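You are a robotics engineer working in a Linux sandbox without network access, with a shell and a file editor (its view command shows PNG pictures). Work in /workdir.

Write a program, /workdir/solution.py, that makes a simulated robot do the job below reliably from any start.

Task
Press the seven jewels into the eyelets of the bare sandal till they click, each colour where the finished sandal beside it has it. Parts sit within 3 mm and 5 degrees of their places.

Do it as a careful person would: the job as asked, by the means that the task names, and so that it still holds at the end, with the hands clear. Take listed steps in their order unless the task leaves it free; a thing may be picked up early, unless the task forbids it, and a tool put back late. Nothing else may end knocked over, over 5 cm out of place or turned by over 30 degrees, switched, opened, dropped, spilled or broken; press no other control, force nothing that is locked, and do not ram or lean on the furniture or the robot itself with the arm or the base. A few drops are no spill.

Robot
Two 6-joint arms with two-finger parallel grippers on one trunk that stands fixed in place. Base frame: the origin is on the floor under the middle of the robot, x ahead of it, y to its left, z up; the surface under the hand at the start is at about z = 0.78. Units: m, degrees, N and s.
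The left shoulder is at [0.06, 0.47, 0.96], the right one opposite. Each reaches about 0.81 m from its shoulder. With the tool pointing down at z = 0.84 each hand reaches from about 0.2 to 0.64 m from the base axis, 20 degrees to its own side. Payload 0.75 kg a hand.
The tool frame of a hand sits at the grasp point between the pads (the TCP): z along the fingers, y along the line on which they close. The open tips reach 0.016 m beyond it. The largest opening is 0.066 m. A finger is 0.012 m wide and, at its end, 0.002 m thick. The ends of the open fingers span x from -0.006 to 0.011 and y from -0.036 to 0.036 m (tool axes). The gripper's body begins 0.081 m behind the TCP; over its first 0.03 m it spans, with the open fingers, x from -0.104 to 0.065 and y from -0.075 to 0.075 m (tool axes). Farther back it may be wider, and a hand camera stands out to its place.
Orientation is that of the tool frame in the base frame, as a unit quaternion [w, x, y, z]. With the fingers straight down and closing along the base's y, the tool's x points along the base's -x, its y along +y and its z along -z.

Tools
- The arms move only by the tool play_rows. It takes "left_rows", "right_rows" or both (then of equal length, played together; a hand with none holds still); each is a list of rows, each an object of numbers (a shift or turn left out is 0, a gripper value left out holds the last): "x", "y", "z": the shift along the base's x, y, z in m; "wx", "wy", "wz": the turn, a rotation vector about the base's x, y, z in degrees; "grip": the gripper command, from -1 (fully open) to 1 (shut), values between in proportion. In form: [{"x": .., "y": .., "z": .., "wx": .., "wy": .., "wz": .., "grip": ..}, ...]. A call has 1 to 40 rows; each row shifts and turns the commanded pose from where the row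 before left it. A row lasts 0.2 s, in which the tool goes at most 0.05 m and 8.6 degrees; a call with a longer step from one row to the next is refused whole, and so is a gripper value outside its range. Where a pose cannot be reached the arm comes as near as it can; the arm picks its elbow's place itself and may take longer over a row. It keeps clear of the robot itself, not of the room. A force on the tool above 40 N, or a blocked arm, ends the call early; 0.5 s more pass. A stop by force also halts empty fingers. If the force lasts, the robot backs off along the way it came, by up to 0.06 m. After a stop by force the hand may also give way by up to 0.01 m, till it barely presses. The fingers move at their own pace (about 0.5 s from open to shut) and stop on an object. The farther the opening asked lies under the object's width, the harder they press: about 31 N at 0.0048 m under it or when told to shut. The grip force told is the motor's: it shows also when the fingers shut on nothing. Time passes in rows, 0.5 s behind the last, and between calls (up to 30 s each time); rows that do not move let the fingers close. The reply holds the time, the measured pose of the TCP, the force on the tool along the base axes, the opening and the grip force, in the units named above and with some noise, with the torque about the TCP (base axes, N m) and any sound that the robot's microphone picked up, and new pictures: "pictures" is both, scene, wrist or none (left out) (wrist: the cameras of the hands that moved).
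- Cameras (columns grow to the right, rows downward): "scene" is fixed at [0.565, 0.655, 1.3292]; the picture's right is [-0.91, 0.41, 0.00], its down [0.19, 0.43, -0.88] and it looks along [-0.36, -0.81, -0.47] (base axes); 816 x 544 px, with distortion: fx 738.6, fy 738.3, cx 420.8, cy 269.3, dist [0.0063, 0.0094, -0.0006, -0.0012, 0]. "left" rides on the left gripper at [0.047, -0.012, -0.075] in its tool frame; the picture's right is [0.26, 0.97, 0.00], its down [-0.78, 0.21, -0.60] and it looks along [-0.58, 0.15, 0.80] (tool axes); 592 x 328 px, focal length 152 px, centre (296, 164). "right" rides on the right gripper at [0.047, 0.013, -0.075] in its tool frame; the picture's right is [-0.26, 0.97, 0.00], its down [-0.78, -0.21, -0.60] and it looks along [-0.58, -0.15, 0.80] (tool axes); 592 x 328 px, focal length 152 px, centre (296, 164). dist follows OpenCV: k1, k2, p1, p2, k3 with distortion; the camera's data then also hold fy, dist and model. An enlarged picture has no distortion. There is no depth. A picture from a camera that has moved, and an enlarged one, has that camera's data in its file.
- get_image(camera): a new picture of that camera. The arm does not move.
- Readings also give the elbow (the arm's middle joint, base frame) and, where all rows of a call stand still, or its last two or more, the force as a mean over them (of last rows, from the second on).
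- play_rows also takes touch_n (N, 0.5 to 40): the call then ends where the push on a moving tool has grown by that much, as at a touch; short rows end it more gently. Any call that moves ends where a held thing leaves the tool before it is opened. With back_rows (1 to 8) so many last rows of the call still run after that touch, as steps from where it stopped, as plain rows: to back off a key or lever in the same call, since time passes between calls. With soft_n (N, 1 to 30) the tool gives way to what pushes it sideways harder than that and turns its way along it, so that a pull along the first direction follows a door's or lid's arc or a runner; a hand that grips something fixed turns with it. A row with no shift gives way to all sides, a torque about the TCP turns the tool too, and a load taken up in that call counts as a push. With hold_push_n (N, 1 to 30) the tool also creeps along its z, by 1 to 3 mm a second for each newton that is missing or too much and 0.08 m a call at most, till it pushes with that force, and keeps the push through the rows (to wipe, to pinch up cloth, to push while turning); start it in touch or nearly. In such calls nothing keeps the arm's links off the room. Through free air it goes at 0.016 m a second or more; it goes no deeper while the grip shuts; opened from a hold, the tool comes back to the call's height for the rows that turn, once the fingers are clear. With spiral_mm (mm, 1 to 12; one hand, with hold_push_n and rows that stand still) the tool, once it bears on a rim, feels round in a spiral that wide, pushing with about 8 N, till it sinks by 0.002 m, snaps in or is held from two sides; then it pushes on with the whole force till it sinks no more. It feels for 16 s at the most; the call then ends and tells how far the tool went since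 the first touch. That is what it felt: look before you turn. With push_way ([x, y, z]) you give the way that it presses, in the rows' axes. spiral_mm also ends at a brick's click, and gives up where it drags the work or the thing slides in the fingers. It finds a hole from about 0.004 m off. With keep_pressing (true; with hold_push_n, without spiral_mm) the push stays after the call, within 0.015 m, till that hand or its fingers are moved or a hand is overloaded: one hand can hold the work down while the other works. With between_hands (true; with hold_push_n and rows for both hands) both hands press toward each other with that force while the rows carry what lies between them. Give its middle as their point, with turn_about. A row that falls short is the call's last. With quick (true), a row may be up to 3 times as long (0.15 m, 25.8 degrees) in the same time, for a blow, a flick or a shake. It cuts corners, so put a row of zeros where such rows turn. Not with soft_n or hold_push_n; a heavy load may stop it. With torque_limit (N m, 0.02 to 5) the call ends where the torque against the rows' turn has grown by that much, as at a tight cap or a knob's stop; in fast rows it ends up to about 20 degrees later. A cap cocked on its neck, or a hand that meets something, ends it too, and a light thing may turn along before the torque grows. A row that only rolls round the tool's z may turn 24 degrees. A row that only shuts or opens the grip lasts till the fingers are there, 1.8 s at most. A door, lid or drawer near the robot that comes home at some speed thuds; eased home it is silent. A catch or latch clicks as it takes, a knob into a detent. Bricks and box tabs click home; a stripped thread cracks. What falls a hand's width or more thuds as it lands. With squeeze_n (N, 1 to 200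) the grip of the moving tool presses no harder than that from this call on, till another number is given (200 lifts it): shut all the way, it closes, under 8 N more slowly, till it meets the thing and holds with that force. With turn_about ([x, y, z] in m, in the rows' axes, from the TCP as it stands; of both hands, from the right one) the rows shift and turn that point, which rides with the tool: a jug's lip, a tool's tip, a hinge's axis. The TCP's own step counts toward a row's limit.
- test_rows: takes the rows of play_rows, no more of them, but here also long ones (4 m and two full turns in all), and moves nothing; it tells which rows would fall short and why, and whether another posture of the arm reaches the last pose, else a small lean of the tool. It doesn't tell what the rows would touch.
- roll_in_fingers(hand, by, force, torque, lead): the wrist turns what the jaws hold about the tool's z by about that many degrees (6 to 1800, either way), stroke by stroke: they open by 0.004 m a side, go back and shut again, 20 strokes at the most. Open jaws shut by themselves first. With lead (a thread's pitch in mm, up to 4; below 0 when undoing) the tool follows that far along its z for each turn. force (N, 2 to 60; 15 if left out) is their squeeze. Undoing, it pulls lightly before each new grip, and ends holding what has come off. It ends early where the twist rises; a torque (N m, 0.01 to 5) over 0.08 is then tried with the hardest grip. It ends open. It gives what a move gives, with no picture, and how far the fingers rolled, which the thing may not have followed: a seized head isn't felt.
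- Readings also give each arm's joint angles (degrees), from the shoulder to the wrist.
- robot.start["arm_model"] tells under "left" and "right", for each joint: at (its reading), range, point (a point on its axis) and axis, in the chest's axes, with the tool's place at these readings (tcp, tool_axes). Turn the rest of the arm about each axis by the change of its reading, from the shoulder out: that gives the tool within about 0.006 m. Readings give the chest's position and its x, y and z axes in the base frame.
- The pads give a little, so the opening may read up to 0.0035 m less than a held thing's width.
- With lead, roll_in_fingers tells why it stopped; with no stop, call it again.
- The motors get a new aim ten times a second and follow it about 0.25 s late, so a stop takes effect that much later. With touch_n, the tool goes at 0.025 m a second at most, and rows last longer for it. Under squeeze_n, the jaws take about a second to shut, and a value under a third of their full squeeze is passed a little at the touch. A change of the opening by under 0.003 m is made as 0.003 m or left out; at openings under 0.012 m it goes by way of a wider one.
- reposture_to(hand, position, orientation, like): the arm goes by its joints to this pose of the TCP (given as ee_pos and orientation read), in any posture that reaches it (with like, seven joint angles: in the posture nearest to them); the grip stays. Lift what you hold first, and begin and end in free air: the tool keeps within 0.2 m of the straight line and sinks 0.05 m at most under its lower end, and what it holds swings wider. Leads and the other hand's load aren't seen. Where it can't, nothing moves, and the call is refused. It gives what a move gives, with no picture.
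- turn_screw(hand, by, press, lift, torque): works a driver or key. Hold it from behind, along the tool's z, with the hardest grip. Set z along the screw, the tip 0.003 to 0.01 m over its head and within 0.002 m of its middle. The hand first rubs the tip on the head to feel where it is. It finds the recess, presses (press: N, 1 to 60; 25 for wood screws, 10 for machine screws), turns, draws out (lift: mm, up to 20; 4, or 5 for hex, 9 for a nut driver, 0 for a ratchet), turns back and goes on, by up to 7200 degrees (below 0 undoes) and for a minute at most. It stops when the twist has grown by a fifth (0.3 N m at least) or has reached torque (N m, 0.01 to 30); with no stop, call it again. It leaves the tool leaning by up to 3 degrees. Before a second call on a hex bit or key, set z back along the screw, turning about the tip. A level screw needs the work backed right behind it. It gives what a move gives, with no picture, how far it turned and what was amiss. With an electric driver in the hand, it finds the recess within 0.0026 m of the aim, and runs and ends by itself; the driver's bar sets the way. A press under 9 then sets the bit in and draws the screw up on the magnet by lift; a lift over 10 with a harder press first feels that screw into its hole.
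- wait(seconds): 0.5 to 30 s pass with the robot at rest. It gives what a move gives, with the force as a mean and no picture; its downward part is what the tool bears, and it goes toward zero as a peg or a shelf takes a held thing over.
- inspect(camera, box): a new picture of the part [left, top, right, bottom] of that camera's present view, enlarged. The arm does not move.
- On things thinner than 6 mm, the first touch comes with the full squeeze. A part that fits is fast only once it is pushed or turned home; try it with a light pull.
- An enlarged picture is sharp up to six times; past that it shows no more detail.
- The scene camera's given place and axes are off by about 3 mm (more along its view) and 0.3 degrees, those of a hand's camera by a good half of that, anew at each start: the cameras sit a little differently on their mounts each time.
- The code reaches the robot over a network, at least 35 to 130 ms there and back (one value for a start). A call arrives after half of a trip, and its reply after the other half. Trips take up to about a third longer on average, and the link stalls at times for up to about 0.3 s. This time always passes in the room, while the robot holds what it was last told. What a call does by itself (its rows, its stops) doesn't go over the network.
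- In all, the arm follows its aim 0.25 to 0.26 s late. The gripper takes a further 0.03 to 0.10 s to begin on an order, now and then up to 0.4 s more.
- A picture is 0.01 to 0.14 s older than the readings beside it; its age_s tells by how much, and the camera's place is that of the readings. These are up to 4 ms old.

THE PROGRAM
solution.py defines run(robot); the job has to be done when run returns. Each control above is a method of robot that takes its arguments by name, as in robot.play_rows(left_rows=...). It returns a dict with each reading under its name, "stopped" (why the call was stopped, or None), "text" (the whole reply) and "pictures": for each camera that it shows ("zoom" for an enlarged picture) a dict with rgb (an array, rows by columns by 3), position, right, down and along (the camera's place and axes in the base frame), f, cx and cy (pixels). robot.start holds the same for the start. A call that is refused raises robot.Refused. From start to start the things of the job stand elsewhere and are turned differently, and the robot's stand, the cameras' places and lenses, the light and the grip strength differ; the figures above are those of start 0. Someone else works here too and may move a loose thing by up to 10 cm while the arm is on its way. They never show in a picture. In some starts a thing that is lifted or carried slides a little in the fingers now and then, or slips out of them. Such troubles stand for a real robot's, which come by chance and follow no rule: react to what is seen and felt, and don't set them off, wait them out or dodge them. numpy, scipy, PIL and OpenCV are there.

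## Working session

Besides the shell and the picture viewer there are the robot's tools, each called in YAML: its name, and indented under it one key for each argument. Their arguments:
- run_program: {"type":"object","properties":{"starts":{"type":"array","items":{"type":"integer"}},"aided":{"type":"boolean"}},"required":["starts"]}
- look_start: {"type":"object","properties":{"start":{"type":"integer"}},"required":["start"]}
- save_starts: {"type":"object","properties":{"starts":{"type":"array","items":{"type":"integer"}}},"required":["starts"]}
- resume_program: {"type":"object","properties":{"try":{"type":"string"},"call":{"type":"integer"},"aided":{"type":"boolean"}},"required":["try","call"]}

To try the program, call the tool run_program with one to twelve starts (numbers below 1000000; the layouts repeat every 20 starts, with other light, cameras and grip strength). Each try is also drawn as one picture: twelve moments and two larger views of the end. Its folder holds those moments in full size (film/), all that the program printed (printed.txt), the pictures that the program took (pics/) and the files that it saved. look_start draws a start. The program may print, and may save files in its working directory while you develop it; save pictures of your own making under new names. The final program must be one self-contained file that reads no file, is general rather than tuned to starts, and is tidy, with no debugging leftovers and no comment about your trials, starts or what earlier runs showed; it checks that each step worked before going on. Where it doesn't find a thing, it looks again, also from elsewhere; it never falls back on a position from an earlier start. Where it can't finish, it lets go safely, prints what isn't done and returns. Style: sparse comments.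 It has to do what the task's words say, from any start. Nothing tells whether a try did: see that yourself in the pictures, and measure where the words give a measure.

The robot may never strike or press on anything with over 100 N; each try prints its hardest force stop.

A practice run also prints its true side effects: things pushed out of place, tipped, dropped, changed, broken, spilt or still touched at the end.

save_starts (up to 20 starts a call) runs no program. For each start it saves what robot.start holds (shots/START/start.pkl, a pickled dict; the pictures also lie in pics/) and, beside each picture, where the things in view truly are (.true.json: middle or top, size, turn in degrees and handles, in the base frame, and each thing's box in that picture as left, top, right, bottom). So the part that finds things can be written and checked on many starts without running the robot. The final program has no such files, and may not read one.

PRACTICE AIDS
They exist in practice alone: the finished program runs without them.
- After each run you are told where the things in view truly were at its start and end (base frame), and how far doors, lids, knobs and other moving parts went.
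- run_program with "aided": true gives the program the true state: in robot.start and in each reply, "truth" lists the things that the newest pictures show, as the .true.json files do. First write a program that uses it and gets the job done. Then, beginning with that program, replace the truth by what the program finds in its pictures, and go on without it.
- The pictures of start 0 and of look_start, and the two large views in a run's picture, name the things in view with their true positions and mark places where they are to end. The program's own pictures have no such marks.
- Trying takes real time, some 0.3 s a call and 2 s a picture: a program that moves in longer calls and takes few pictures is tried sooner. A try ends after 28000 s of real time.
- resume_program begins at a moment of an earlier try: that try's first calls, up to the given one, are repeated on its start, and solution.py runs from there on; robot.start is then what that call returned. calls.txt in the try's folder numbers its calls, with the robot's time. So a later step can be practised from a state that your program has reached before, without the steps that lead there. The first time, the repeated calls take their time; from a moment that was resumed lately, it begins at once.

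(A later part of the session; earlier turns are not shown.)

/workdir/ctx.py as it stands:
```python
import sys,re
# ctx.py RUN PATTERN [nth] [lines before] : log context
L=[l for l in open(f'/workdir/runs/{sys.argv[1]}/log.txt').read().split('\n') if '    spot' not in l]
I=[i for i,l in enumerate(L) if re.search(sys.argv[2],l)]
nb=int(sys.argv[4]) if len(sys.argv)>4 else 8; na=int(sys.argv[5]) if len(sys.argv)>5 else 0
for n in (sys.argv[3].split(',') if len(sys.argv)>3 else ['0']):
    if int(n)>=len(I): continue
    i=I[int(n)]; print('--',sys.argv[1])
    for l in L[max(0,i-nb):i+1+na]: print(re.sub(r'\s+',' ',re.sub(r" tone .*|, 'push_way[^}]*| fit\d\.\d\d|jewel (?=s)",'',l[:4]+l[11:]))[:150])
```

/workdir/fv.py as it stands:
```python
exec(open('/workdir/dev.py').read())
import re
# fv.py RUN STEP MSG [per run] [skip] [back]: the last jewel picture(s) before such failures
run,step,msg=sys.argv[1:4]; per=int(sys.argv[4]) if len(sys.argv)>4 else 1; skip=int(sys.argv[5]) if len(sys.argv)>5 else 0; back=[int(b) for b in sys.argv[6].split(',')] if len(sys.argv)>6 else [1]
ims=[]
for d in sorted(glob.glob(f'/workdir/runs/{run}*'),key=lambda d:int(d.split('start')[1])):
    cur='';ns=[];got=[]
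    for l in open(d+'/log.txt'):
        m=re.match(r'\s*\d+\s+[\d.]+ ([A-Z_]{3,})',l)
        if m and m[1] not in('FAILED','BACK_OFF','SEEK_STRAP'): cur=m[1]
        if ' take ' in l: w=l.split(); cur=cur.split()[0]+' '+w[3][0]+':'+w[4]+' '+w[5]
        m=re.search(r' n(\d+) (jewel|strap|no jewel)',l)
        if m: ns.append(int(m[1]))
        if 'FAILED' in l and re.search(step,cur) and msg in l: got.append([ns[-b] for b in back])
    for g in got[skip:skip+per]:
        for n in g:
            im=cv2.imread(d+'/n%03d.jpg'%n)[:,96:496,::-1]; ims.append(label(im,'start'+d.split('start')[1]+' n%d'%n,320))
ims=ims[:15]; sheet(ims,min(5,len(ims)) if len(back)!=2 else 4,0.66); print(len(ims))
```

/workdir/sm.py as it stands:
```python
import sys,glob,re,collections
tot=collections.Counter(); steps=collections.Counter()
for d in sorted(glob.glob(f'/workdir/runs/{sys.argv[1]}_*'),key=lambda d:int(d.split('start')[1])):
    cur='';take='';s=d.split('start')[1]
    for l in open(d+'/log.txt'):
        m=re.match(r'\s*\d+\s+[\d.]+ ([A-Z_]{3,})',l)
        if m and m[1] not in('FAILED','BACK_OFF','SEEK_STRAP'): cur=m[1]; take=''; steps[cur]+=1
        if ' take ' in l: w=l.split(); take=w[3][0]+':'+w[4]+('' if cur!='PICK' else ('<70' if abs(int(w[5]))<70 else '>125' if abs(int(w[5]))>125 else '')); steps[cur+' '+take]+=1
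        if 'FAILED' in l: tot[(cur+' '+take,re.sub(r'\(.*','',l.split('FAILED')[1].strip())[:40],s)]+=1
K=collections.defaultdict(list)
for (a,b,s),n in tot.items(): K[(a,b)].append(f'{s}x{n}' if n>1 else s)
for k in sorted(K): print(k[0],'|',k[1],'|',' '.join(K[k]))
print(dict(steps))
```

run_program:
  starts: [19,21,24,26,27,30,31,33,34,35,36,37]

```text
start 19: the program ran to its end; ended at 1941 s after 1000 calls; force stops 0; side effects: none; picture: runs/023_start19/film.png
truly, at the start (base frame, m): red jewel middle [0.279, -0.182, 0.8], turned -4.0 degrees; white jewel middle [0.31, -0.143, 0.807], turned -90.0 degrees; white jewel middle [0.39, -0.187, 0.807], turned -90.0 degrees; green jewel middle [0.343, -0.217, 0.8], turned -3.0 degrees; green jewel middle [0.439, -0.226, 0.8], turned 51.0 degrees; blue jewel middle [0.317, -0.089, 0.8], turned 107.0 degrees; blue jewel middle [0.39, -0.143, 0.807], turned -90.0 degrees; bare sandal middle [0.328, 0.07, 0.822], turned 90.0 degrees; sandal board middle [0.39, 0.0, 0.792], turned -90.0 degrees; finished sandal middle [0.452, 0.07, 0.829], turned 90.0 degrees; olive duster middle [0.606, 0.134, 0.793], its own corners [[0.668, 0.196, 0.781], [0.549, 0.175, 0.782], [0.549, 0.104, 0.782], [0.67, 0.098, 0.782]], 36% lying open; middle bench drawer middle [0.406, 0.02, 0.662], slid to 0.0 (shut 0.0, open 0.33); right small cupboard door middle [0.774, -0.419, 1.002], turned to 0.0 degrees (shut 0.0, open 112.0); school shoe middle [0.621, 0.275, 0.815], turned 4.0 degrees; tie of the olive duster middle [0.705, 0.13, 0.782]; right bench drawer middle [0.406, -0.487, 0.662], slid to 0.0 (shut 0.0, open 0.33)
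truly, at the end (base frame, m): red jewel middle [0.328, 0.118, 0.853], turned -107.0 degrees; white jewel middle [0.31, -0.143, 0.807], turned -90.0 degrees; white jewel middle [0.39, -0.187, 0.807], turned -90.0 degrees; green jewel middle [0.344, 0.149, 0.851], turned -82.0 degrees; green jewel middle [0.314, 0.149, 0.851], turned -78.0 degrees; blue jewel middle [0.343, 0.087, 0.856], turned -73.0 degrees; blue jewel middle [0.313, 0.087, 0.856], turned -134.0 degrees; bare sandal middle [0.328, 0.07, 0.822], turned 90.0 degrees; finished sandal middle [0.452, 0.07, 0.829], turned 90.0 degrees; school shoe middle [0.619, 0.385, 0.815], turned 4.0 degrees; school shoe middle [0.621, 0.275, 0.815], turned 4.0 degrees; right bench drawer middle [0.406, -0.487, 0.662], slid to 0.0 (shut 0.0, open 0.33); sandal board middle [0.39, 0.0, 0.792], turned -90.0 degrees; left bench drawer middle [0.406, 0.527, 0.662], slid to 0.0 (shut 0.0, open 0.33); olive duster middle [0.606, 0.134, 0.793], its own corners [[0.668, 0.196, 0.781], [0.549, 0.175, 0.782], [0.549, 0.104, 0.782], [0.67, 0.098, 0.782]], 36% lying open; flat sandal middle [0.624, 0.537, 0.807], turned -12.0 degrees
truly, parts that move: middle bench drawer slides from 0 (shut) to 330 (open) mm: 0 at the start, 0 to 0 on the way, 0 at the end; right small cupboard door turns from 0 (shut) to 112 (open) degrees: 0 at the start, 0 to 0 on the way, 0 at the end; right bench drawer slides from 0 (shut) to 330 (open) mm: 0 at the start, 0 to 0 on the way, 0 at the end; left bench drawer slides from 0 (shut) to 330 (open) mm: 0 at the start, 0 to 0 on the way, 0 at the end; left small cupboard door turns from 0 (shut) to 112 (open) degrees: 0 at the start, 0 to 0 on the way, 0 at the end; brown shoe box lid turns from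 0 (shut) to 150 (open) degrees: -0 at the start, -0 to -0 on the way, -0 at the end
Not done: no jewel of the right colour has clicked in at the middle right, the middle left; it is not clear how the jewel lies.
fails 17 clicked 5 filled 5 cpu 215

start 21: the program ran to its end; ended at 1506 s after 905 calls; force stops 1, the hardest at 40 N; side effects: none; picture: runs/023_start21/film.png
truly, at the start (base frame, m): red jewel middle [0.35, -0.187, 0.807], turned -90.0 degrees; white jewel middle [0.374, -0.085, 0.8], turned -126.0 degrees; white jewel middle [0.39, -0.187, 0.807], turned -90.0 degrees; green jewel middle [0.31, -0.187, 0.807], turned -90.0 degrees; green jewel middle [0.456, -0.088, 0.8], turned -71.0 degrees; blue jewel middle [0.28, -0.085, 0.8], turned 173.0 degrees; blue jewel middle [0.39, -0.143, 0.807], turned -90.0 degrees; bare sandal middle [0.328, 0.07, 0.822], turned 90.0 degrees; sandal board middle [0.39, 0.0, 0.792], turned -90.0 degrees; finished sandal middle [0.452, 0.07, 0.829], turned 90.0 degrees; olive duster middle [0.606, 0.134, 0.793], its own corners [[0.668, 0.196, 0.781], [0.549, 0.175, 0.782], [0.549, 0.105, 0.782], [0.67, 0.099, 0.782]], 36% lying open; school shoe middle [0.621, 0.275, 0.815], turned 4.0 degrees; left small cupboard door middle [0.774, -0.141, 1.002], turned to 0.0 degrees (shut 0.0, open 112.0); tie of the olive duster middle [0.705, 0.13, 0.782]
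truly, at the end (base frame, m): red jewel middle [0.329, 0.118, 0.853], turned -154.0 degrees; white jewel middle [0.357, 0.118, 0.853], turned -146.0 degrees; white jewel middle [0.301, 0.118, 0.853], turned -115.0 degrees; green jewel middle [0.314, 0.149, 0.851], turned 166.0 degrees; green jewel middle [0.344, 0.149, 0.851], turned -170.0 degrees; blue jewel middle [0.314, 0.087, 0.856], turned -57.0 degrees; blue jewel middle [0.344, 0.087, 0.856], turned -143.0 degrees; bare sandal middle [0.329, 0.07, 0.822], turned 90.0 degrees; finished sandal middle [0.452, 0.07, 0.829], turned 90.0 degrees; school shoe middle [0.621, 0.275, 0.815], turned 4.0 degrees; school shoe middle [0.619, 0.385, 0.815], turned 4.0 degrees; sandal board middle [0.39, 0.0, 0.792], turned -90.0 degrees; olive duster middle [0.606, 0.134, 0.793], its own corners [[0.668, 0.196, 0.781], [0.549, 0.175, 0.782], [0.549, 0.105, 0.782], [0.67, 0.099, 0.782]], 36% lying open; flat sandal middle [0.624, 0.537, 0.807], turned -12.0 degrees
truly, parts that move: left small cupboard door turns from 0 (shut) to 112 (open) degrees: 0 at the start, 0 to 0 on the way, 0 at the end; middle bench drawer slides from 0 (shut) to 330 (open) mm: 0 at the start, 0 to 0 on the way, 0 at the end; right small cupboard door turns from 0 (shut) to 112 (open) degrees: 0 at the start, 0 to 0 on the way, 0 at the end
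All seven jewels have clicked in and match the sample.
fails 8 clicked 7 filled 7 cpu 143

start 24: the program ran to its end; ended at 1675 s after 1069 calls; force stops 0; side effects: none; picture: runs/023_start24/film.png
truly, at the start (base frame, m): red jewel middle [0.415, -0.157, 0.788], turned -40.0 degrees; white jewel middle [0.358, 0.008, 0.8], turned 75.0 degrees; white jewel middle [0.455, -0.127, 0.802], turned -86.0 degrees; green jewel middle [0.366, -0.141, 0.788], turned 2.0 degrees; green jewel middle [0.502, 0.0, 0.8], turned 73.0 degrees; blue jewel middle [0.4, -0.043, 0.807], turned -90.0 degrees; blue jewel middle [0.404, 0.003, 0.8], turned 67.0 degrees; bare sandal middle [0.378, 0.17, 0.822], turned 90.0 degrees; sandal board middle [0.44, 0.1, 0.792], turned -90.0 degrees; finished sandal middle [0.502, 0.17, 0.829], turned 90.0 degrees; middle bench drawer middle [0.456, 0.12, 0.662], slid to 0.0 (shut 0.0, open 0.33); olive duster middle [0.656, 0.234, 0.793], its own corners [[0.718, 0.296, 0.781], [0.599, 0.275, 0.782], [0.599, 0.204, 0.782], [0.72, 0.198, 0.782]], 36% lying open
truly, at the end (base frame, m): red jewel middle [0.372, 0.224, 0.853], turned -99.0 degrees; white jewel middle [0.4, 0.224, 0.853], turned -100.0 degrees; white jewel middle [0.344, 0.225, 0.853], turned 80.0 degrees; green jewel middle [0.358, 0.256, 0.851], turned 76.0 degrees; green jewel middle [0.388, 0.255, 0.851], turned -47.0 degrees; blue jewel middle [0.387, 0.193, 0.856], turned -137.0 degrees; blue jewel middle [0.357, 0.194, 0.856], turned -101.0 degrees; bare sandal middle [0.372, 0.176, 0.822], turned 89.0 degrees; finished sandal middle [0.502, 0.17, 0.829], turned 90.0 degrees; sandal board middle [0.44, 0.1, 0.792], turned -90.0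 degrees; right bench drawer middle [0.456, -0.387, 0.662], slid to 0.0 (shut 0.0, open 0.33); olive duster middle [0.656, 0.234, 0.793], its own corners [[0.718, 0.296, 0.781], [0.599, 0.275, 0.782], [0.599, 0.204, 0.782], [0.72, 0.198, 0.782]], 36% lying open; school shoe middle [0.671, 0.375, 0.815], turned 4.0 degrees; middle bench drawer middle [0.456, 0.12, 0.662], slid to 0.0 (shut 0.0, open 0.33); school shoe middle [0.669, 0.485, 0.815], turned 4.0 degrees
truly, parts that move: middle bench drawer slides from 0 (shut) to 330 (open) mm: 0 at the start, 0 to 0 on the way, 0 at the end; right bench drawer slides from 0 (shut) to 330 (open) mm: 0 at the start, 0 to 0 on the way, 0 at the end; right small cupboard door turns from 0 (shut) to 112 (open) degrees: 0 at the start, 0 to 0 on the way, 0 at the end; left small cupboard door turns from 0 (shut) to 112 (open) degrees: 0 at the start, 0 to 0 on the way, 0 at the end
All seven jewels have clicked in and match the sample.
fails 5 clicked 7 filled 7 cpu 152

start 26: the program ran to its end; ended at 1115 s after 731 calls; force stops 0; side effects: none; picture: runs/023_start26/film.png
truly, at the start (base frame, m): red jewel middle [0.4, -0.137, 0.807], turned -90.0 degrees; white jewel middle [0.325, -0.081, 0.8], turned 88.0 degrees; white jewel middle [0.453, -0.211, 0.788], turned 177.0 degrees; green jewel middle [0.389, -0.195, 0.79], turned -114.0 degrees; green jewel middle [0.518, -0.165, 0.802], turned 109.0 degrees; blue jewel middle [0.416, -0.043, 0.8], turned 1.0 degrees; blue jewel middle [0.45, -0.041, 0.8], turned 163.0 degrees; bare sandal middle [0.378, 0.12, 0.822], turned 90.0 degrees; sandal board middle [0.44, 0.05, 0.792], turned -90.0 degrees; finished sandal middle [0.502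, 0.12, 0.829], turned 90.0 degrees; middle bench drawer middle [0.456, 0.07, 0.662], slid to 0.0 (shut 0.0, open 0.33)
truly, at the end (base frame, m): red jewel middle [0.377, 0.17, 0.853], turned 168.0 degrees; white jewel middle [0.349, 0.169, 0.853], turned -98.0 degrees; white jewel middle [0.405, 0.171, 0.853], turned 106.0 degrees; green jewel middle [0.391, 0.202, 0.851], turned -76.0 degrees; green jewel middle [0.361, 0.201, 0.851], turned 102.0 degrees; blue jewel middle [0.363, 0.139, 0.856], turned -77.0 degrees; blue jewel middle [0.393, 0.14, 0.856], turned -96.0 degrees; bare sandal middle [0.378, 0.122, 0.822], turned 92.0 degrees; finished sandal middle [0.502, 0.12, 0.829], turned 90.0 degrees; right bench drawer middle [0.456, -0.437, 0.662], slid to 0.0 (shut 0.0, open 0.33); sandal board middle [0.44, 0.05, 0.792], turned -90.0 degrees; school shoe middle [0.671, 0.325, 0.815], turned 4.0 degrees; school shoe middle [0.669, 0.435, 0.815], turned 4.0 degrees; olive duster middle [0.656, 0.184, 0.793], its own corners [[0.718, 0.246, 0.781], [0.599, 0.225, 0.782], [0.599, 0.155, 0.782], [0.72, 0.149, 0.782]], 36% lying open; left bench drawer middle [0.456, 0.577, 0.662], slid to 0.0 (shut 0.0, open 0.33); middle bench drawer middle [0.456, 0.07, 0.662], slid to 0.0 (shut 0.0, open 0.33)
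truly, parts that move: middle bench drawer slides from 0 (shut) to 330 (open) mm: 0 at the start, 0 to 0 on the way, 0 at the end; left bench drawer slides from 0 (shut) to 330 (open) mm: 0 at the start, 0 to 0 on the way, 0 at the end; left small cupboard door turns from 0 (shut) to 112 (open) degrees: 0 at the start, 0 to 0 on the way, 0 at the end; right small cupboard door turns from 0 (shut) to 112 (open) degrees: 0 at the start, 0 to 0 on the way, 0 at the end; right bench drawer slides from 0 (shut) to 330 (open) mm: 0 at the start, 0 to 0 on the way, 0 at the end
All seven jewels have clicked in and match the sample.
fails 5 clicked 7 filled 7 cpu 121

start 27: the program ran to its end; ended at 1014 s after 669 calls; force stops 0; side effects: none; picture: runs/023_start27/film.png
truly, at the start (base frame, m): red jewel middle [0.333, -0.075, 0.8], turned 139.0 degrees; white jewel middle [0.285, 0.042, 0.8], turned 98.0 degrees; white jewel middle [0.376, -0.067, 0.8], turned 94.0 degrees; green jewel middle [0.281, -0.07, 0.8], turned 150.0 degrees; green jewel middle [0.452, -0.096, 0.788], turned -83.0 degrees; blue jewel middle [0.358, 0.071, 0.8], turned -38.0 degrees; blue jewel middle [0.4, 0.059, 0.8], turned 41.0 degrees; bare sandal middle [0.328, 0.22, 0.822], turned 90.0 degrees; sandal board middle [0.39, 0.15, 0.792], turned -90.0 degrees; finished sandal middle [0.452, 0.22, 0.829], turned 90.0 degrees; olive duster middle [0.606, 0.284, 0.793], its own corners [[0.668, 0.346, 0.781], [0.549, 0.325, 0.782], [0.549, 0.255, 0.782], [0.67, 0.249, 0.782]], 36% lying open
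truly, at the end (base frame, m): red jewel middle [0.328, 0.268, 0.853], turned -47.0 degrees; white jewel middle [0.3, 0.268, 0.853], turned -49.0 degrees; white jewel middle [0.356, 0.268, 0.853], turned -83.0 degrees; green jewel middle [0.313, 0.299, 0.851], turned -82.0 degrees; green jewel middle [0.343, 0.299, 0.851], turned -169.0 degrees; blue jewel middle [0.313, 0.237, 0.856], turned -159.0 degrees; blue jewel middle [0.343, 0.237, 0.856], turned -169.0 degrees; bare sandal middle [0.328, 0.22, 0.822], turned 90.0 degrees; finished sandal middle [0.452, 0.22, 0.829], turned 90.0 degrees; sandal board middle [0.39, 0.15, 0.792], turned -90.0 degrees; olive duster middle [0.606, 0.284, 0.793], its own corners [[0.668, 0.346, 0.781], [0.549, 0.325, 0.782], [0.549, 0.255, 0.782], [0.67, 0.249, 0.782]], 36% lying open; school shoe middle [0.621, 0.425, 0.815], turned 4.0 degrees; school shoe middle [0.619, 0.535, 0.815], turned 4.0 degrees; tie of the olive duster middle [0.705, 0.28, 0.782]
truly, parts that move: left small cupboard door turns from 0 (shut) to 112 (open) degrees: 0 at the start, 0 to 0 on the way, 0 at the end; right small cupboard door turns from 0 (shut) to 112 (open) degrees: 0 at the start, 0 to 0 on the way, 0 at the end; middle bench drawer slides from 0 (shut) to 330 (open) mm: 0 at the start, 0 to 0 on the way, 0 at the end; right bench drawer slides from 0 (shut) to 330 (open) mm: 0 at the start, 0 to 0 on the way, 0 at the end
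All seven jewels have clicked in and match the sample.
fails 2 clicked 7 filled 7 cpu 90

start 30: the program ran to its end; ended at 1074 s after 727 calls; force stops 0; side effects: none; picture: runs/023_start30/film.png
truly, at the start (base frame, m): red jewel middle [0.418, -0.215, 0.788], turned 48.0 degrees; white jewel middle [0.366, -0.062, 0.802], turned 109.0 degrees; white jewel middle [0.457, -0.167, 0.8], turned 103.0 degrees; green jewel middle [0.36, -0.137, 0.807], turned -90.0 degrees; green jewel middle [0.579, -0.093, 0.79], turned -69.0 degrees; blue jewel middle [0.425, -0.063, 0.8], turned 92.0 degrees; blue jewel middle [0.461, -0.059, 0.8], turned 86.0 degrees; bare sandal middle [0.378, 0.12, 0.822], turned 90.0 degrees; sandal board middle [0.44, 0.05, 0.792], turned -90.0 degrees; finished sandal middle [0.502, 0.12, 0.829], turned 90.0 degrees; middle bench drawer middle [0.456, 0.07, 0.662], slid to 0.0 (shut 0.0, open 0.33)
truly, at the end (base frame, m): red jewel middle [0.376, 0.169, 0.853], turned -93.0 degrees; white jewel middle [0.404, 0.17, 0.853], turned -64.0 degrees; white jewel middle [0.348, 0.169, 0.853], turned -71.0 degrees; green jewel middle [0.391, 0.2, 0.851], turned -169.0 degrees; green jewel middle [0.361, 0.2, 0.851], turned 160.0 degrees; blue jewel middle [0.392, 0.138, 0.856], turned -81.0 degrees; blue jewel middle [0.362, 0.138, 0.856], turned -73.0 degrees; bare sandal middle [0.377, 0.121, 0.822], turned 91.0 degrees; finished sandal middle [0.502, 0.12, 0.829], turned 90.0 degrees; right bench drawer middle [0.456, -0.437, 0.662], slid to 0.0 (shut 0.0, open 0.33); sandal board middle [0.44, 0.05, 0.792], turned -90.0 degrees; school shoe middle [0.671, 0.325, 0.815], turned 4.0 degrees; olive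 duster middle [0.656, 0.184, 0.793], its own corners [[0.718, 0.246, 0.781], [0.599, 0.225, 0.782], [0.599, 0.154, 0.782], [0.72, 0.148, 0.782]], 36% lying open; school shoe middle [0.669, 0.435, 0.815], turned 4.0 degrees; left bench drawer middle [0.456, 0.577, 0.662], slid to 0.0 (shut 0.0, open 0.33); middle bench drawer middle [0.456, 0.07, 0.662], slid to 0.0 (shut 0.0, open 0.33)
truly, parts that move: middle bench drawer slides from 0 (shut) to 330 (open) mm: 0 at the start, 0 to 0 on the way, 0 at the end; left bench drawer slides from 0 (shut) to 330 (open) mm: 0 at the start, 0 to 0 on the way, 0 at the end; right bench drawer slides from 0 (shut) to 330 (open) mm: 0 at the start, 0 to 0 on the way, 0 at the end; left small cupboard door turns from 0 (shut) to 112 (open) degrees: 0 at the start, 0 to 0 on the way, 0 at the end; right small cupboard door turns from 0 (shut) to 112 (open) degrees: 0 at the start, 0 to 0 on the way, 0 at the end
All seven jewels have clicked in and match the sample.
fails 0 clicked 7 filled 7 cpu 114

start 31: the program ran to its end; ended at 1165 s after 777 calls; force stops 0; side effects: none; picture: runs/023_start31/film.png
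truly, at the start (base frame, m): red jewel middle [0.373, -0.121, 0.788], turned -42.0 degrees; white jewel middle [0.322, 0.013, 0.802], turned 168.0 degrees; white jewel middle [0.42, -0.18, 0.788], turned 91.0 degrees; green jewel middle [0.339, -0.102, 0.788], turned 143.0 degrees; green jewel middle [0.56, -0.096, 0.788], turned -47.0 degrees; blue jewel middle [0.4, 0.007, 0.807], turned -90.0 degrees; blue jewel middle [0.452, 0.039, 0.8], turned 142.0 degrees; bare sandal middle [0.378, 0.22, 0.822], turned 90.0 degrees; sandal board middle [0.44, 0.15, 0.792], turned -90.0 degrees; finished sandal middle [0.502, 0.22, 0.829], turned 90.0 degrees; middle bench drawer middle [0.456, 0.17, 0.662], slid to 0.0 (shut 0.0, open 0.33); olive duster middle [0.656, 0.284, 0.793], its own corners [[0.718, 0.346, 0.781], [0.599, 0.325, 0.782], [0.599, 0.255, 0.782], [0.72, 0.249, 0.782]], 36% lying open
truly, at the end (base frame, m): red jewel middle [0.378, 0.268, 0.853], turned -82.0 degrees; white jewel middle [0.35, 0.268, 0.853], turned -81.0 degrees; white jewel middle [0.406, 0.268, 0.853], turned -172.0 degrees; green jewel middle [0.363, 0.299, 0.851], turned -104.0 degrees; green jewel middle [0.393, 0.299, 0.851], turned 160.0 degrees; blue jewel middle [0.393, 0.237, 0.856], turned -139.0 degrees; blue jewel middle [0.363, 0.237, 0.856], turned -140.0 degrees; bare sandal middle [0.378, 0.22, 0.822], turned 90.0 degrees; finished sandal middle [0.502, 0.22, 0.829], turned 90.0 degrees; sandal board middle [0.44, 0.15, 0.792], turned -90.0 degrees; right bench drawer middle [0.456, -0.337, 0.662], slid to 0.0 (shut 0.0, open 0.33); olive duster middle [0.656, 0.284, 0.793], its own corners [[0.718, 0.346, 0.781], [0.599, 0.325, 0.782], [0.599, 0.255, 0.782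], [0.72, 0.249, 0.782]], 36% lying open; middle bench drawer middle [0.456, 0.17, 0.662], slid to 0.0 (shut 0.0, open 0.33); school shoe middle [0.671, 0.425, 0.815], turned 4.0 degrees; school shoe middle [0.669, 0.535, 0.815], turned 4.0 degrees
truly, parts that move: middle bench drawer slides from 0 (shut) to 330 (open) mm: 0 at the start, 0 to 0 on the way, 0 at the end; right bench drawer slides from 0 (shut) to 330 (open) mm: 0 at the start, 0 to 0 on the way, 0 at the end; left small cupboard door turns from 0 (shut) to 112 (open) degrees: 0 at the start, 0 to 0 on the way, 0 at the end; left bench drawer slides from 0 (shut) to 330 (open) mm: 0 at the start, 0 to 0 on the way, 0 at the end; right small cupboard door turns from 0 (shut) to 112 (open) degrees: 0 at the start, 0 to 0 on the way, 0 at the end
All seven jewels have clicked in and match the sample.
fails 1 clicked 7 filled 7 cpu 116

start 33: the program ran to its end; ended at 913 s after 603 calls; force stops 0; side effects: none; picture: runs/023_start33/film.png
truly, at the start (base frame, m): red jewel middle [0.329, -0.269, 0.788], turned -95.0 degrees; white jewel middle [0.322, -0.108, 0.8], turned -9.0 degrees; white jewel middle [0.383, -0.242, 0.788], turned -173.0 degrees; green jewel middle [0.318, -0.247, 0.788], turned -85.0 degrees; green jewel middle [0.503, -0.172, 0.8], turned 153.0 degrees; blue jewel middle [0.377, -0.107, 0.802], turned 81.0 degrees; blue jewel middle [0.39, -0.187, 0.807], turned -169.0 degrees; bare sandal middle [0.328, 0.07, 0.822], turned 90.0 degrees; sandal board middle [0.39, 0.0, 0.792], turned -90.0 degrees; finished sandal middle [0.452, 0.07, 0.829], turned 90.0 degrees; olive duster middle [0.606, 0.134, 0.793], its own corners [[0.668, 0.196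, 0.781], [0.549, 0.175, 0.782], [0.549, 0.105, 0.782], [0.67, 0.099, 0.782]], 36% lying open; school shoe middle [0.621, 0.275, 0.815], turned 4.0 degrees; right small cupboard door middle [0.774, -0.419, 1.002], turned to 0.0 degrees (shut 0.0, open 112.0); tie of the olive duster middle [0.705, 0.13, 0.782]
truly, at the end (base frame, m): red jewel middle [0.328, 0.119, 0.853], turned -97.0 degrees; white jewel middle [0.356, 0.12, 0.853], turned -98.0 degrees; white jewel middle [0.3, 0.118, 0.853], turned 142.0 degrees; green jewel middle [0.343, 0.15, 0.851], turned -6.0 degrees; green jewel middle [0.313, 0.15, 0.851], turned -97.0 degrees; blue jewel middle [0.314, 0.088, 0.856], turned -74.0 degrees; blue jewel middle [0.344, 0.088, 0.856], turned 143.0 degrees; bare sandal middle [0.329, 0.071, 0.822], turned 91.0 degrees; finished sandal middle [0.452, 0.07, 0.829], turned 90.0 degrees; school shoe middle [0.621, 0.275, 0.815], turned 4.0 degrees; school shoe middle [0.619, 0.385, 0.815], turned 4.0 degrees; sandal board middle [0.39, 0.0, 0.792], turned -90.0 degrees; olive duster middle [0.606, 0.134, 0.793], its own corners [[0.668, 0.196, 0.781], [0.549, 0.175, 0.782], [0.549, 0.105, 0.782], [0.67, 0.099, 0.782]], 36% lying open; flat sandal middle [0.624, 0.537, 0.807], turned -12.0 degrees
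truly, parts that move: right small cupboard door turns from 0 (shut) to 112 (open) degrees: 0 at the start, 0 to 0 on the way, 0 at the end; left small cupboard door turns from 0 (shut) to 112 (open) degrees: 0 at the start, 0 to 0 on the way, 0 at the end
All seven jewels have clicked in and match the sample.
fails 0 clicked 7 filled 7 cpu 91

start 34: the program ran to its end; ended at 1273 s after 790 calls; force stops 0; side effects: none; picture: runs/023_start34/film.png
truly, at the start (base frame, m): red jewel middle [0.371, -0.135, 0.788], turned 78.0 degrees; white jewel middle [0.31, 0.007, 0.807], turned -90.0 degrees; white jewel middle [0.39, -0.037, 0.807], turned -90.0 degrees; green jewel middle [0.335, -0.108, 0.788], turned 54.0 degrees; green jewel middle [0.415, -0.099, 0.788], turned -70.0 degrees; blue jewel middle [0.35, 0.007, 0.807], turned -90.0 degrees; blue jewel middle [0.39, 0.007, 0.807], turned -90.0 degrees; bare sandal middle [0.328, 0.22, 0.822], turned 90.0 degrees; sandal board middle [0.39, 0.15, 0.792], turned -90.0 degrees; finished sandal middle [0.452, 0.22, 0.829], turned 90.0 degrees; olive duster middle [0.606, 0.284, 0.793], its own corners [[0.668, 0.346, 0.781], [0.549, 0.325, 0.782], [0.549, 0.255, 0.782], [0.67, 0.249, 0.782]], 36% lying open; right small cupboard door middle [0.774, -0.269, 1.002], turned to 0.0 degrees (shut 0.0, open 112.0)
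truly, at the end (base frame, m): red jewel middle [0.323, 0.273, 0.853], turned -77.0 degrees; white jewel middle [0.295, 0.272, 0.853], turned -11.0 degrees; white jewel middle [0.351, 0.274, 0.853], turned -134.0 degrees; green jewel middle [0.307, 0.303, 0.851], turned -78.0 degrees; green jewel middle [0.337, 0.304, 0.851], turned -98.0 degrees; blue jewel middle [0.309, 0.241, 0.856], turned -143.0 degrees; blue jewel middle [0.339, 0.242, 0.856], turned -104.0 degrees; bare sandal middle [0.324, 0.225, 0.822], turned 92.0 degrees; finished sandal middle [0.452, 0.22, 0.829], turned 90.0 degrees; sandal board middle [0.39, 0.15, 0.792], turned -90.0 degrees; olive duster middle [0.606, 0.284, 0.793], its own corners [[0.668, 0.346, 0.781], [0.549, 0.325, 0.782], [0.549, 0.255, 0.782], [0.67, 0.249, 0.782]], 36% lying open; school shoe middle [0.621, 0.425, 0.815], turned 4.0 degrees; school shoe middle [0.619, 0.535, 0.815], turned 4.0 degrees; tie of the olive duster middle [0.705, 0.28, 0.782]
truly, parts that move: right small cupboard door turns from 0 (shut) to 112 (open) degrees: 0 at the start, 0 to 0 on the way, 0 at the end; left small cupboard door turns from 0 (shut) to 112 (open) degrees: 0 at the start, 0 to 0 on the way, 0 at the end
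All seven jewels have clicked in and match the sample.
fails 2 clicked 7 filled 7 cpu 132

start 35: the program ran to its end; ended at 1081 s after 702 calls; force stops 0; side effects: none; picture: runs/023_start35/film.png
truly, at the start (base frame, m): red jewel middle [0.276, -0.203, 0.8], turned 51.0 degrees; white jewel middle [0.34, -0.086, 0.8], turned 33.0 degrees; white jewel middle [0.39, -0.187, 0.807], turned -90.0 degrees; green jewel middle [0.336, -0.226, 0.8], turned 110.0 degrees; green jewel middle [0.394, -0.243, 0.788], turned -177.0 degrees; blue jewel middle [0.281, -0.112, 0.8], turned 101.0 degrees; blue jewel middle [0.38, -0.106, 0.802], turned 101.0 degrees; bare sandal middle [0.328, 0.07, 0.822], turned 90.0 degrees; sandal board middle [0.39, 0.0, 0.792], turned -90.0 degrees; finished sandal middle [0.452, 0.07, 0.829], turned 90.0 degrees; middle bench drawer middle [0.406, 0.02, 0.662], slid to 0.0 (shut 0.0, open 0.33); olive duster middle [0.606, 0.134, 0.793], its own corners [[0.668, 0.196, 0.781], [0.549, 0.175, 0.782], [0.549, 0.104, 0.782], [0.67, 0.098, 0.782]], 36% lying open
truly, at the end (base frame, m): red jewel middle [0.328, 0.119, 0.853], turned -117.0 degrees; white jewel middle [0.356, 0.119, 0.853], turned -77.0 degrees; white jewel middle [0.3, 0.118, 0.853], turned 81.0 degrees; green jewel middle [0.342, 0.15, 0.851], turned -139.0 degrees; green jewel middle [0.312, 0.15, 0.851], turned -132.0 degrees; blue jewel middle [0.313, 0.088, 0.856], turned -103.0 degrees; blue jewel middle [0.343, 0.088, 0.856], turned -77.0 degrees; bare sandal middle [0.328, 0.071, 0.822], turned 91.0 degrees; finished sandal middle [0.452, 0.07, 0.829], turned 90.0 degrees; school shoe middle [0.619, 0.385, 0.815], turned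 4.0 degrees; school shoe middle [0.621, 0.275, 0.815], turned 4.0 degrees; sandal board middle [0.39, 0.0, 0.792], turned -90.0 degrees; olive duster middle [0.606, 0.134, 0.793], its own corners [[0.668, 0.196, 0.781], [0.549, 0.175, 0.782], [0.549, 0.104, 0.782], [0.67, 0.098, 0.782]], 36% lying open; flat sandal middle [0.624, 0.537, 0.807], turned -12.0 degrees
truly, parts that move: middle bench drawer slides from 0 (shut) to 330 (open) mm: 0 at the start, 0 to 0 on the way, 0 at the end; left small cupboard door turns from 0 (shut) to 112 (open) degrees: 0 at the start, 0 to 0 on the way, 0 at the end; right bench drawer slides from 0 (shut) to 330 (open) mm: 0 at the start, 0 to 0 on the way, 0 at the end; right small cupboard door turns from 0 (shut) to 112 (open) degrees: 0 at the start, 0 to 0 on the way, 0 at the end
All seven jewels have clicked in and match the sample.
fails 4 clicked 7 filled 7 cpu 115

start 36: the program ran to its end; ended at 1329 s after 862 calls; force stops 0; side effects: none; picture: runs/023_start36/film.png
truly, at the start (base frame, m): red jewel middle [0.373, -0.283, 0.788], turned 26.0 degrees; white jewel middle [0.365, -0.106, 0.802], turned 70.0 degrees; white jewel middle [0.444, -0.273, 0.788], turned 26.0 degrees; green jewel middle [0.329, -0.18, 0.8], turned 32.0 degrees; green jewel middle [0.487, -0.272, 0.788], turned 14.0 degrees; blue jewel middle [0.4, -0.143, 0.807], turned -90.0 degrees; blue jewel middle [0.44, -0.143, 0.807], turned -90.0 degrees; bare sandal middle [0.378, 0.07, 0.822], turned 90.0 degrees; sandal board middle [0.44, 0.0, 0.792], turned -90.0 degrees; finished sandal middle [0.502, 0.07, 0.829], turned 90.0 degrees; middle bench drawer middle [0.456, 0.02, 0.662], slid to 0.0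 (shut 0.0, open 0.33)
truly, at the end (base frame, m): red jewel middle [0.378, 0.117, 0.853], turned -76.0 degrees; white jewel middle [0.35, 0.117, 0.853], turned -45.0 degrees; white jewel middle [0.406, 0.117, 0.853], turned -101.0 degrees; green jewel middle [0.393, 0.148, 0.851], turned -57.0 degrees; green jewel middle [0.363, 0.148, 0.851], turned -97.0 degrees; blue jewel middle [0.393, 0.086, 0.856], turned -162.0 degrees; blue jewel middle [0.363, 0.086, 0.856], turned 82.0 degrees; bare sandal middle [0.378, 0.069, 0.822], turned 90.0 degrees; finished sandal middle [0.502, 0.07, 0.829], turned 90.0 degrees; right bench drawer middle [0.456, -0.487, 0.662], slid to 0.0 (shut 0.0, open 0.33); sandal board middle [0.44, 0.0, 0.792], turned -90.0 degrees; school shoe middle [0.669, 0.385, 0.815], turned 4.0 degrees; school shoe middle [0.671, 0.275, 0.815], turned 4.0 degrees; left bench drawer middle [0.456, 0.527, 0.662], slid to 0.0 (shut 0.0, open 0.33); olive duster middle [0.656, 0.134, 0.793], its own corners [[0.718, 0.196, 0.781], [0.599, 0.175, 0.782], [0.599, 0.104, 0.782], [0.72, 0.098, 0.782]], 36% lying open
truly, parts that move: middle bench drawer slides from 0 (shut) to 330 (open) mm: 0 at the start, 0 to 0 on the way, 0 at the end; left bench drawer slides from 0 (shut) to 330 (open) mm: 0 at the start, 0 to 0 on the way, 0 at the end; right bench drawer slides from 0 (shut) to 330 (open) mm: 0 at the start, 0 to 0 on the way, 0 at the end; left small cupboard door turns from 0 (shut) to 112 (open) degrees: 0 at the start, 0 to 0 on the way, 0 at the end; right small cupboard door turns from 0 (shut) to 112 (open) degrees: 0 at the start, 0 to 0 on the way, 0 at the end
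All seven jewels have clicked in and match the sample.
fails 10 clicked 7 filled 7 cpu 132

start 37: the program ran to its end; ended at 1083 s after 692 calls; force stops 0; side effects: none; picture: runs/023_start37/film.png
truly, at the start (base frame, m): red jewel middle [0.4, -0.143, 0.788], turned -10.0 degrees; white jewel middle [0.381, -0.118, 0.8], turned 169.0 degrees; white jewel middle [0.439, -0.146, 0.788], turned -43.0 degrees; green jewel middle [0.328, -0.145, 0.788], turned -144.0 degrees; green jewel middle [0.478, -0.153, 0.788], turned 0.0 degrees; blue jewel middle [0.364, -0.01, 0.8], turned -114.0 degrees; blue jewel middle [0.484, -0.008, 0.8], turned 64.0 degrees; bare sandal middle [0.378, 0.17, 0.822], turned 90.0 degrees; sandal board middle [0.44, 0.1, 0.792], turned -90.0 degrees; finished sandal middle [0.502, 0.17, 0.829], turned 90.0 degrees; middle bench drawer middle [0.456, 0.12, 0.662], slid to 0.0 (shut 0.0, open 0.33)
truly, at the end (base frame, m): red jewel middle [0.377, 0.219, 0.853], turned -70.0 degrees; white jewel middle [0.349, 0.219, 0.853], turned -95.0 degrees; white jewel middle [0.405, 0.219, 0.853], turned -155.0 degrees; green jewel middle [0.392, 0.25, 0.851], turned 116.0 degrees; green jewel middle [0.362, 0.25, 0.851], turned -95.0 degrees; blue jewel middle [0.363, 0.188, 0.856], turned -136.0 degrees; blue jewel middle [0.393, 0.188, 0.856], turned -44.0 degrees; bare sandal middle [0.378, 0.171, 0.822], turned 90.0 degrees; finished sandal middle [0.502, 0.17, 0.829], turned 90.0 degrees; sandal board middle [0.44, 0.1, 0.792], turned -90.0 degrees; right bench drawer middle [0.456, -0.387, 0.662], slid to 0.0 (shut 0.0, open 0.33); olive duster middle [0.656, 0.234, 0.793], its own corners [[0.718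, 0.296, 0.781], [0.599, 0.275, 0.782], [0.599, 0.204, 0.782], [0.72, 0.198, 0.782]], 36% lying open; school shoe middle [0.671, 0.375, 0.815], turned 4.0 degrees; middle bench drawer middle [0.456, 0.12, 0.662], slid to 0.0 (shut 0.0, open 0.33); school shoe middle [0.669, 0.485, 0.815], turned 4.0 degrees
truly, parts that move: middle bench drawer slides from 0 (shut) to 330 (open) mm: 0 at the start, 0 to 0 on the way, 0 at the end; right bench drawer slides from 0 (shut) to 330 (open) mm: 0 at the start, 0 to 0 on the way, 0 at the end; left small cupboard door turns from 0 (shut) to 112 (open) degrees: 0 at the start, 0 to 0 on the way, 0 at the end; right small cupboard door turns from 0 (shut) to 112 (open) degrees: 0 at the start, 0 to 0 on the way, 0 at the end; left bench drawer slides from 0 (shut) to 330 (open) mm: 0 at the start, 0 to 0 on the way, 0 at the end
All seven jewels have clicked in and match the sample.
fails 2 clicked 7 filled 7 cpu 133
```

```bash
cd /workdir; cp -r src /tmp/src_023; python3 sm.py 023; python3 ctx.py 023_start19 "FAILED" 0,3 22 0 | grep -v "lean\|board"
```

```text
FETCH  | no more jewels are to be found | 19
HAND_OVER l:cup | the jewel lies otherwise than it seemed | 24 34 36x6
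LAY  | the right arm was stopped  | 21
PICK r:cup | the fingers do not get round the jewel | 36
PICK r:cup | the jewel is not where it was | 21
PICK r:cup<70 | it is not clear how the jewel lies | 19x16 21x4 34 35
PICK r:cup>125 | the fingers do not get round the jewel | 26
PICK r:cup>125 | the jewel is not where it was | 26 31
PICK r:pin | something is in the fingers' way | 36 37
PICK r:pin | the fingers did not close on the jewel | 24x3 27
PICK r:pin | the jewel is not where it was | 27 35x2 36 37
PICK r:pin | the right arm was stopped  | 21 24
SET_JEWEL  | the hand came down beside the eyelet | 21 35 36
SET_JEWEL  | the sandal is not where it was | 26x3
{'STUDY_SANDALS': 12, 'FETCH': 176, 'PICK': 175, 'PICK r:pin': 97, 'HAND_OVER': 93, 'HAND_OVER l:cup': 90, 'SET_JEWEL': 88, 'PICK r:cup': 15, 'LAY': 54, 'PICK r:cup<70': 94, 'REVIEW': 15, 'FINISH': 12, 'PICK r:cup>125': 18, 'PRESS_WITH_TIPS': 3, 'PICK r:pin>125': 3}
-- 023_start19
 387 offset h11 [-0.4 0.2 12.7] F [ 0.8 -2.6 3.8] held [ 2.5 0.3 12.3]
 389 n147 strap s0.85 [326.1 114.8 851.4] [-0.27 -0.73 -1.06] xoooxxo
 389 support 0.85
 389 offset h0 [-0. -0.5 0.6] F [ 0.9 -2.4 10.6] held [ 2.4 0.3 12.3]
 390 !! play_rows {'heard': 'snap'}
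 390 left grip None {} w 14.8 F [ 1.09 -1.43 15.31] [343.6 145.9 865.2]
 393 FETCH
 398 n149 survey [ 368.1 -192.5 795. ]
 398 PICK right
 401 n150 s0.76 at [ 309.6 -146. 812.8] tilt 5 local [-25.2 5.4 94.4] [ 0.08 0.01 -1. ]
 402 plan cost 136 tight 0 walls []
 403 take right cup -48 skew -0 open 24 tilt 43 want [ 5.9 0. 14.3] q [ 37. 42. 83. 30. 88. -143.]
 406 n152 s0.73 at [ 308.9 -144.9 812.1] tilt 10 local [11.5 -2.3 53.5] [-0.56 0.06 -0.83]
 407 plan cost 122 tight 0 walls []
 408 take right cup -48 skew 0 open 24 tilt 38 want [ 5.5 0. 14.3] q [ 70. 29. 105. -43. 62. 127.]
 411 n153 s0.79 at [ 316.5 -148.1 811.4] tilt 3 local [ 7.1 2.9 60.3] [-0.57 0. -0.82]
 412 plan cost 140 tight 0 walls []
 413 take right cup -48 skew 0 open 24 tilt 45 want [ 6. 0. 14.2] q [ 34. 36. 95. 41. 77. -136.]
 416 n154 s0.59 at [ 306.9 -142. 811.3] tilt 11 local [11.1 -3.4 59. ] [-0.57 0.09 -0.81]
 417 FAILED it is not clear how the jewel lies
-- 023_start19
 612 n221 s0.78 at [ 316.4 -148.1 811.8] tilt 3 local [ 7.5 2.4 61.4] [-0.57 0.01 -0.82]
 613 plan cost 140 tight 0 walls []
 614 take right cup -48 skew -0 open 24 tilt 45 want [ 6. 0. 14.2] q [ 32. 32. 104. 48. 67. -133.]
 617 n222 s0.59 at [ 307.1 -140.7 811.3] tilt 11 local [ 9.3 -5.5 59.2] [-0.57 0.11 -0.81]
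 618 FAILED it is not clear how the jewel lies
 618 BACK_OFF
 619 FETCH
 622 n224 survey [ 368.9 -187. 795. ]
 622 PICK right
 625 n225 s0.78 at [ 388.5 -190.2 812.8] tilt 5 local [-22. 8.3 94.5] [ 0.09 0.02 -1. ]
 626 plan cost 136 tight 0 walls []
 627 take right cup -48 skew -0 open 24 tilt 43 want [ 5.8 0. 14.3] q [ 26. 46. 75. 30. 91. -141.]
 630 n227 s0.69 at [ 388.7 -189. 811.1] tilt 9 local [13.4 -4.6 54.8] [-0.57 0.05 -0.82]
 631 plan cost 125 tight 0 walls []
 632 take right cup -48 skew 0 open 24 tilt 39 want [ 5.6 0. 14.3] q [ 58. 31. 103. -46. 61. 124.]
 635 n228 s0.77 at [ 395.6 -193.2 811.1] tilt 3 local [ 7. 3.6 61. ] [-0.58 -0. -0.81]
 636 plan cost 140 tight 0 walls []
 637 take right cup -48 skew 0 open 24 tilt 45 want [ 5.9 0. 14.3] q [ 23. 40. 86. 39. 80. -134.]
 640 n229 s0.71 at [ 388. -186.8 810.7] tilt 10 local [11.2 -3.3 57.8] [-0.57 0.03 -0.82]
 641 FAILED it is not clear how the jewel lies
```

```bash
cd /workdir && python3 ctx.py 023_start36 "FAILED the jewel lies" 0,1,5 9 0 | grep -v "lean\|board"; python3 ctx.py 023_start24 "FAILED the jewel lies" 0 9 0;  python3 ctx.py 023_start34 "FAILED the jewel lies" 0 9 0; python3 fv.py 023 HAND_OVER "lies other" 2 0 2,1
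```

```text
-- 023_start36
 195 right grip 1 {'squeeze_n': 6} w 4.1 F [-7.2 -2.91 5.07] [ 469.5 -277. 796.5]
 196 right grip 1 {'squeeze_n': 200} w 4.1 F [-7.68 -3.22 4.83] [ 469.7 -277. 796.5]
 198 HAND_OVER
 199 n78 s0.90 at [ 487.6 -277.7 812.8] tilt 90 local [15.5 -0.5 13. ] [0.98 0. 0.2 ]
 203 n79 s0.84 at [426.1 -42.4 907.9] tilt 51 local [15.3 -0.5 13.7] [ 0.98 -0.01 0.21]
 206 n80 s0.94 at [399.2 -42.8 876.3] tilt 48 local [ 17.7 20.7 112.8] [ 0.17 -0.07 -0.98]
 206 take left cup 0 skew -0 open 28 tilt 51 want [ 3.5 0. 14. ] q [45. 37. 83. 64. 37. -1.]
 209 n81 s0.88 at [399.2 -46.2 876.1] tilt 56 local [ 7.9 -6.1 54.2] [ 0.25 0.07 -0.96]
 211 n82 s0.88 at [391.5 -44.1 876.5] tilt 44 local [13.7 2.3 30. ] [-0.3 -0.17 -0.94]
 211 FAILED the jewel lies otherwise than it seemed
-- 023_start36
 604 right grip 1 {'squeeze_n': 6} w 4.2 F [1.12 0.96 4.99] [ 410.5 -323.2 796.8]
 605 right grip 1 {'squeeze_n': 200} w 4.2 F [1.29 0.85 5.14] [ 410.5 -323.2 796.8]
 607 HAND_OVER
 608 n232 s0.84 at [ 398. -341.2 813.6] tilt 87 local [15.8 -0.1 12.9] [0.98 0.03 0.19]
 611 n233 s0.85 at [426. -40.2 907.4] tilt 55 local [15.7 -0.2 12.9] [0.97 0.02 0.23]
 614 n234 s0.91 at [399. -36.9 876.5] tilt 51 local [ 14.7 19.5 107.7] [ 0.2 -0.06 -0.98]
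 614 take left cup 0 skew -0 open 28 tilt 50 want [ 3.5 0. 14. ] q [ 44. 37. 87. 75. 37. -12.]
 617 n235 s0.84 at [399.2 -42. 874.7] tilt 59 local [ 7.1 -6.1 58.4] [ 0.26 0.07 -0.96]
 619 n236 s0.85 at [389.9 -41.4 875.3] tilt 48 local [17.5 0.8 30.4] [-0.29 -0.16 -0.94]
 619 FAILED the jewel lies otherwise than it seemed
-- 023_start36
 797 right grip 1 {'squeeze_n': 6} w 4.1 F [-4.22 -1.83 3.84] [ 428. -311.8 798.9]
 798 right grip 1 {'squeeze_n': 200} w 3.5 F [-3.41 -1.22 3.84] [ 428.1 -311.2 799. ]
 800 HAND_OVER
 801 n300 s0.91 at [ 439.2 -301.9 814.2] tilt 93 local [14.8 -0.4 13.5] [ 0.97 -0.01 0.26]
 804 n301 s0.84 at [428.6 -40.5 908.5] tilt 53 local [14.5 -0.5 14.5] [ 0.96 -0.02 0.26]
 807 n302 s0.92 at [402.5 -40.5 878.6] tilt 50 local [ 14.9 16.2 110.8] [ 0.18 -0.05 -0.98]
 807 take left cup 0 skew -0 open 28 tilt 53 want [ 3.5 0. 14. ] q [44. 37. 84. 68. 38. -4.]
 810 n303 s0.90 at [402.7 -43.4 878.4] tilt 57 local [ 8.4 -5.5 55.3] [ 0.25 0.06 -0.97]
 812 n304 s0.90 at [395.1 -41.5 879.4] tilt 46 local [13.1 -0.1 29.1] [-0.28 -0.16 -0.94]
 812 FAILED the jewel lies otherwise than it seemed
-- 023_start24
 48 n15 s0.87 at [ 363.3 -133.6 815.3] tilt 91 local [15.4 -0.7 12. ] [0.98 0. 0.2 ]
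 51 n16 s0.90 at [430.8 30.7 906.6] tilt 55 local [14.8 -0.8 12.7] [ 0.96 -0.02 0.27]
 54 n17 s0.74 at [430.1 24.5 898.3] tilt 62 local [-13.6 -2.5 104.6] [ 0.26 0.11 -0.96]
 54 take left cup 0 skew -0 open 28 tilt 51 want [ 3.5 0. 14. ] q [ 36. 32. 92. 72. 43. -14.]
 57 n18 s0.81 at [429.7 28.9 899.5] tilt 60 local [ 8.9 -1.9 48.6] [ 0.29 0.07 -0.95]
 59 n19 s0.87 at [427.4 31.4 899.8] tilt 51 local [ 9.1 1.5 30.8] [-0.28 -0.13 -0.95]
 61 n20 s0.76 at [428.9 30.4 899.4] tilt 51 local [ 4.3 -1.4 34.6] [ 0.01 -0. -1. ]
 63 n21 s0.80 at [428.9 30.6 899.5] tilt 51 local [ 7.6 1.1 33.7] [-0.01 -0.01 -1. ]
 65 n22 s0.83 at [429.1 30.7 898.9] tilt 48 local [ 4.3 0.4 21.5] [-0.06 -0.04 -1. ]
 65 FAILED the jewel lies otherwise than it seemed
-- 023_start34
 110 right grip 1 {'squeeze_n': 200} w 3.6 F [-2.2 -1.7 2.78] [401.2 -99.9 796.9]
 112 HAND_OVER
 113 n42 s0.90 at [415.8 -96.4 812.5] tilt 91 local [15.7 -0.5 13.8] [0.97 0. 0.23]
 117 n43 s0.90 at [372. 27.9 902.4] tilt 53 local [15.7 -0.5 14.1] [ 0.97 -0.01 0.24]
 119 !! far off left [ 2.4 -2.4 12.3] F [-6.6 5.1 1.3]
 120 n44 s0.78 at [385.2 22.3 906. ] tilt 46 local [-30.4 -19.2 94.5] [-0.06 -0.09 -0.99]
 120 take left cup 0 skew -0 open 28 tilt 52 want [ 3.5 0. 14. ] q [ 40. 25. 99. 71. 40. -11.]
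 123 n45 s0.81 at [384.8 20.4 906.4] tilt 58 local [ 8.5 -2.9 52.6] [ 0.3 0.07 -0.95]
 125 n46 s0.88 at [383.3 24.9 905.6] tilt 49 local [ 6.9 4.2 31.2] [-0.3 -0.11 -0.95]
 125 FAILED the jewel lies otherwise than it seemed
8
```

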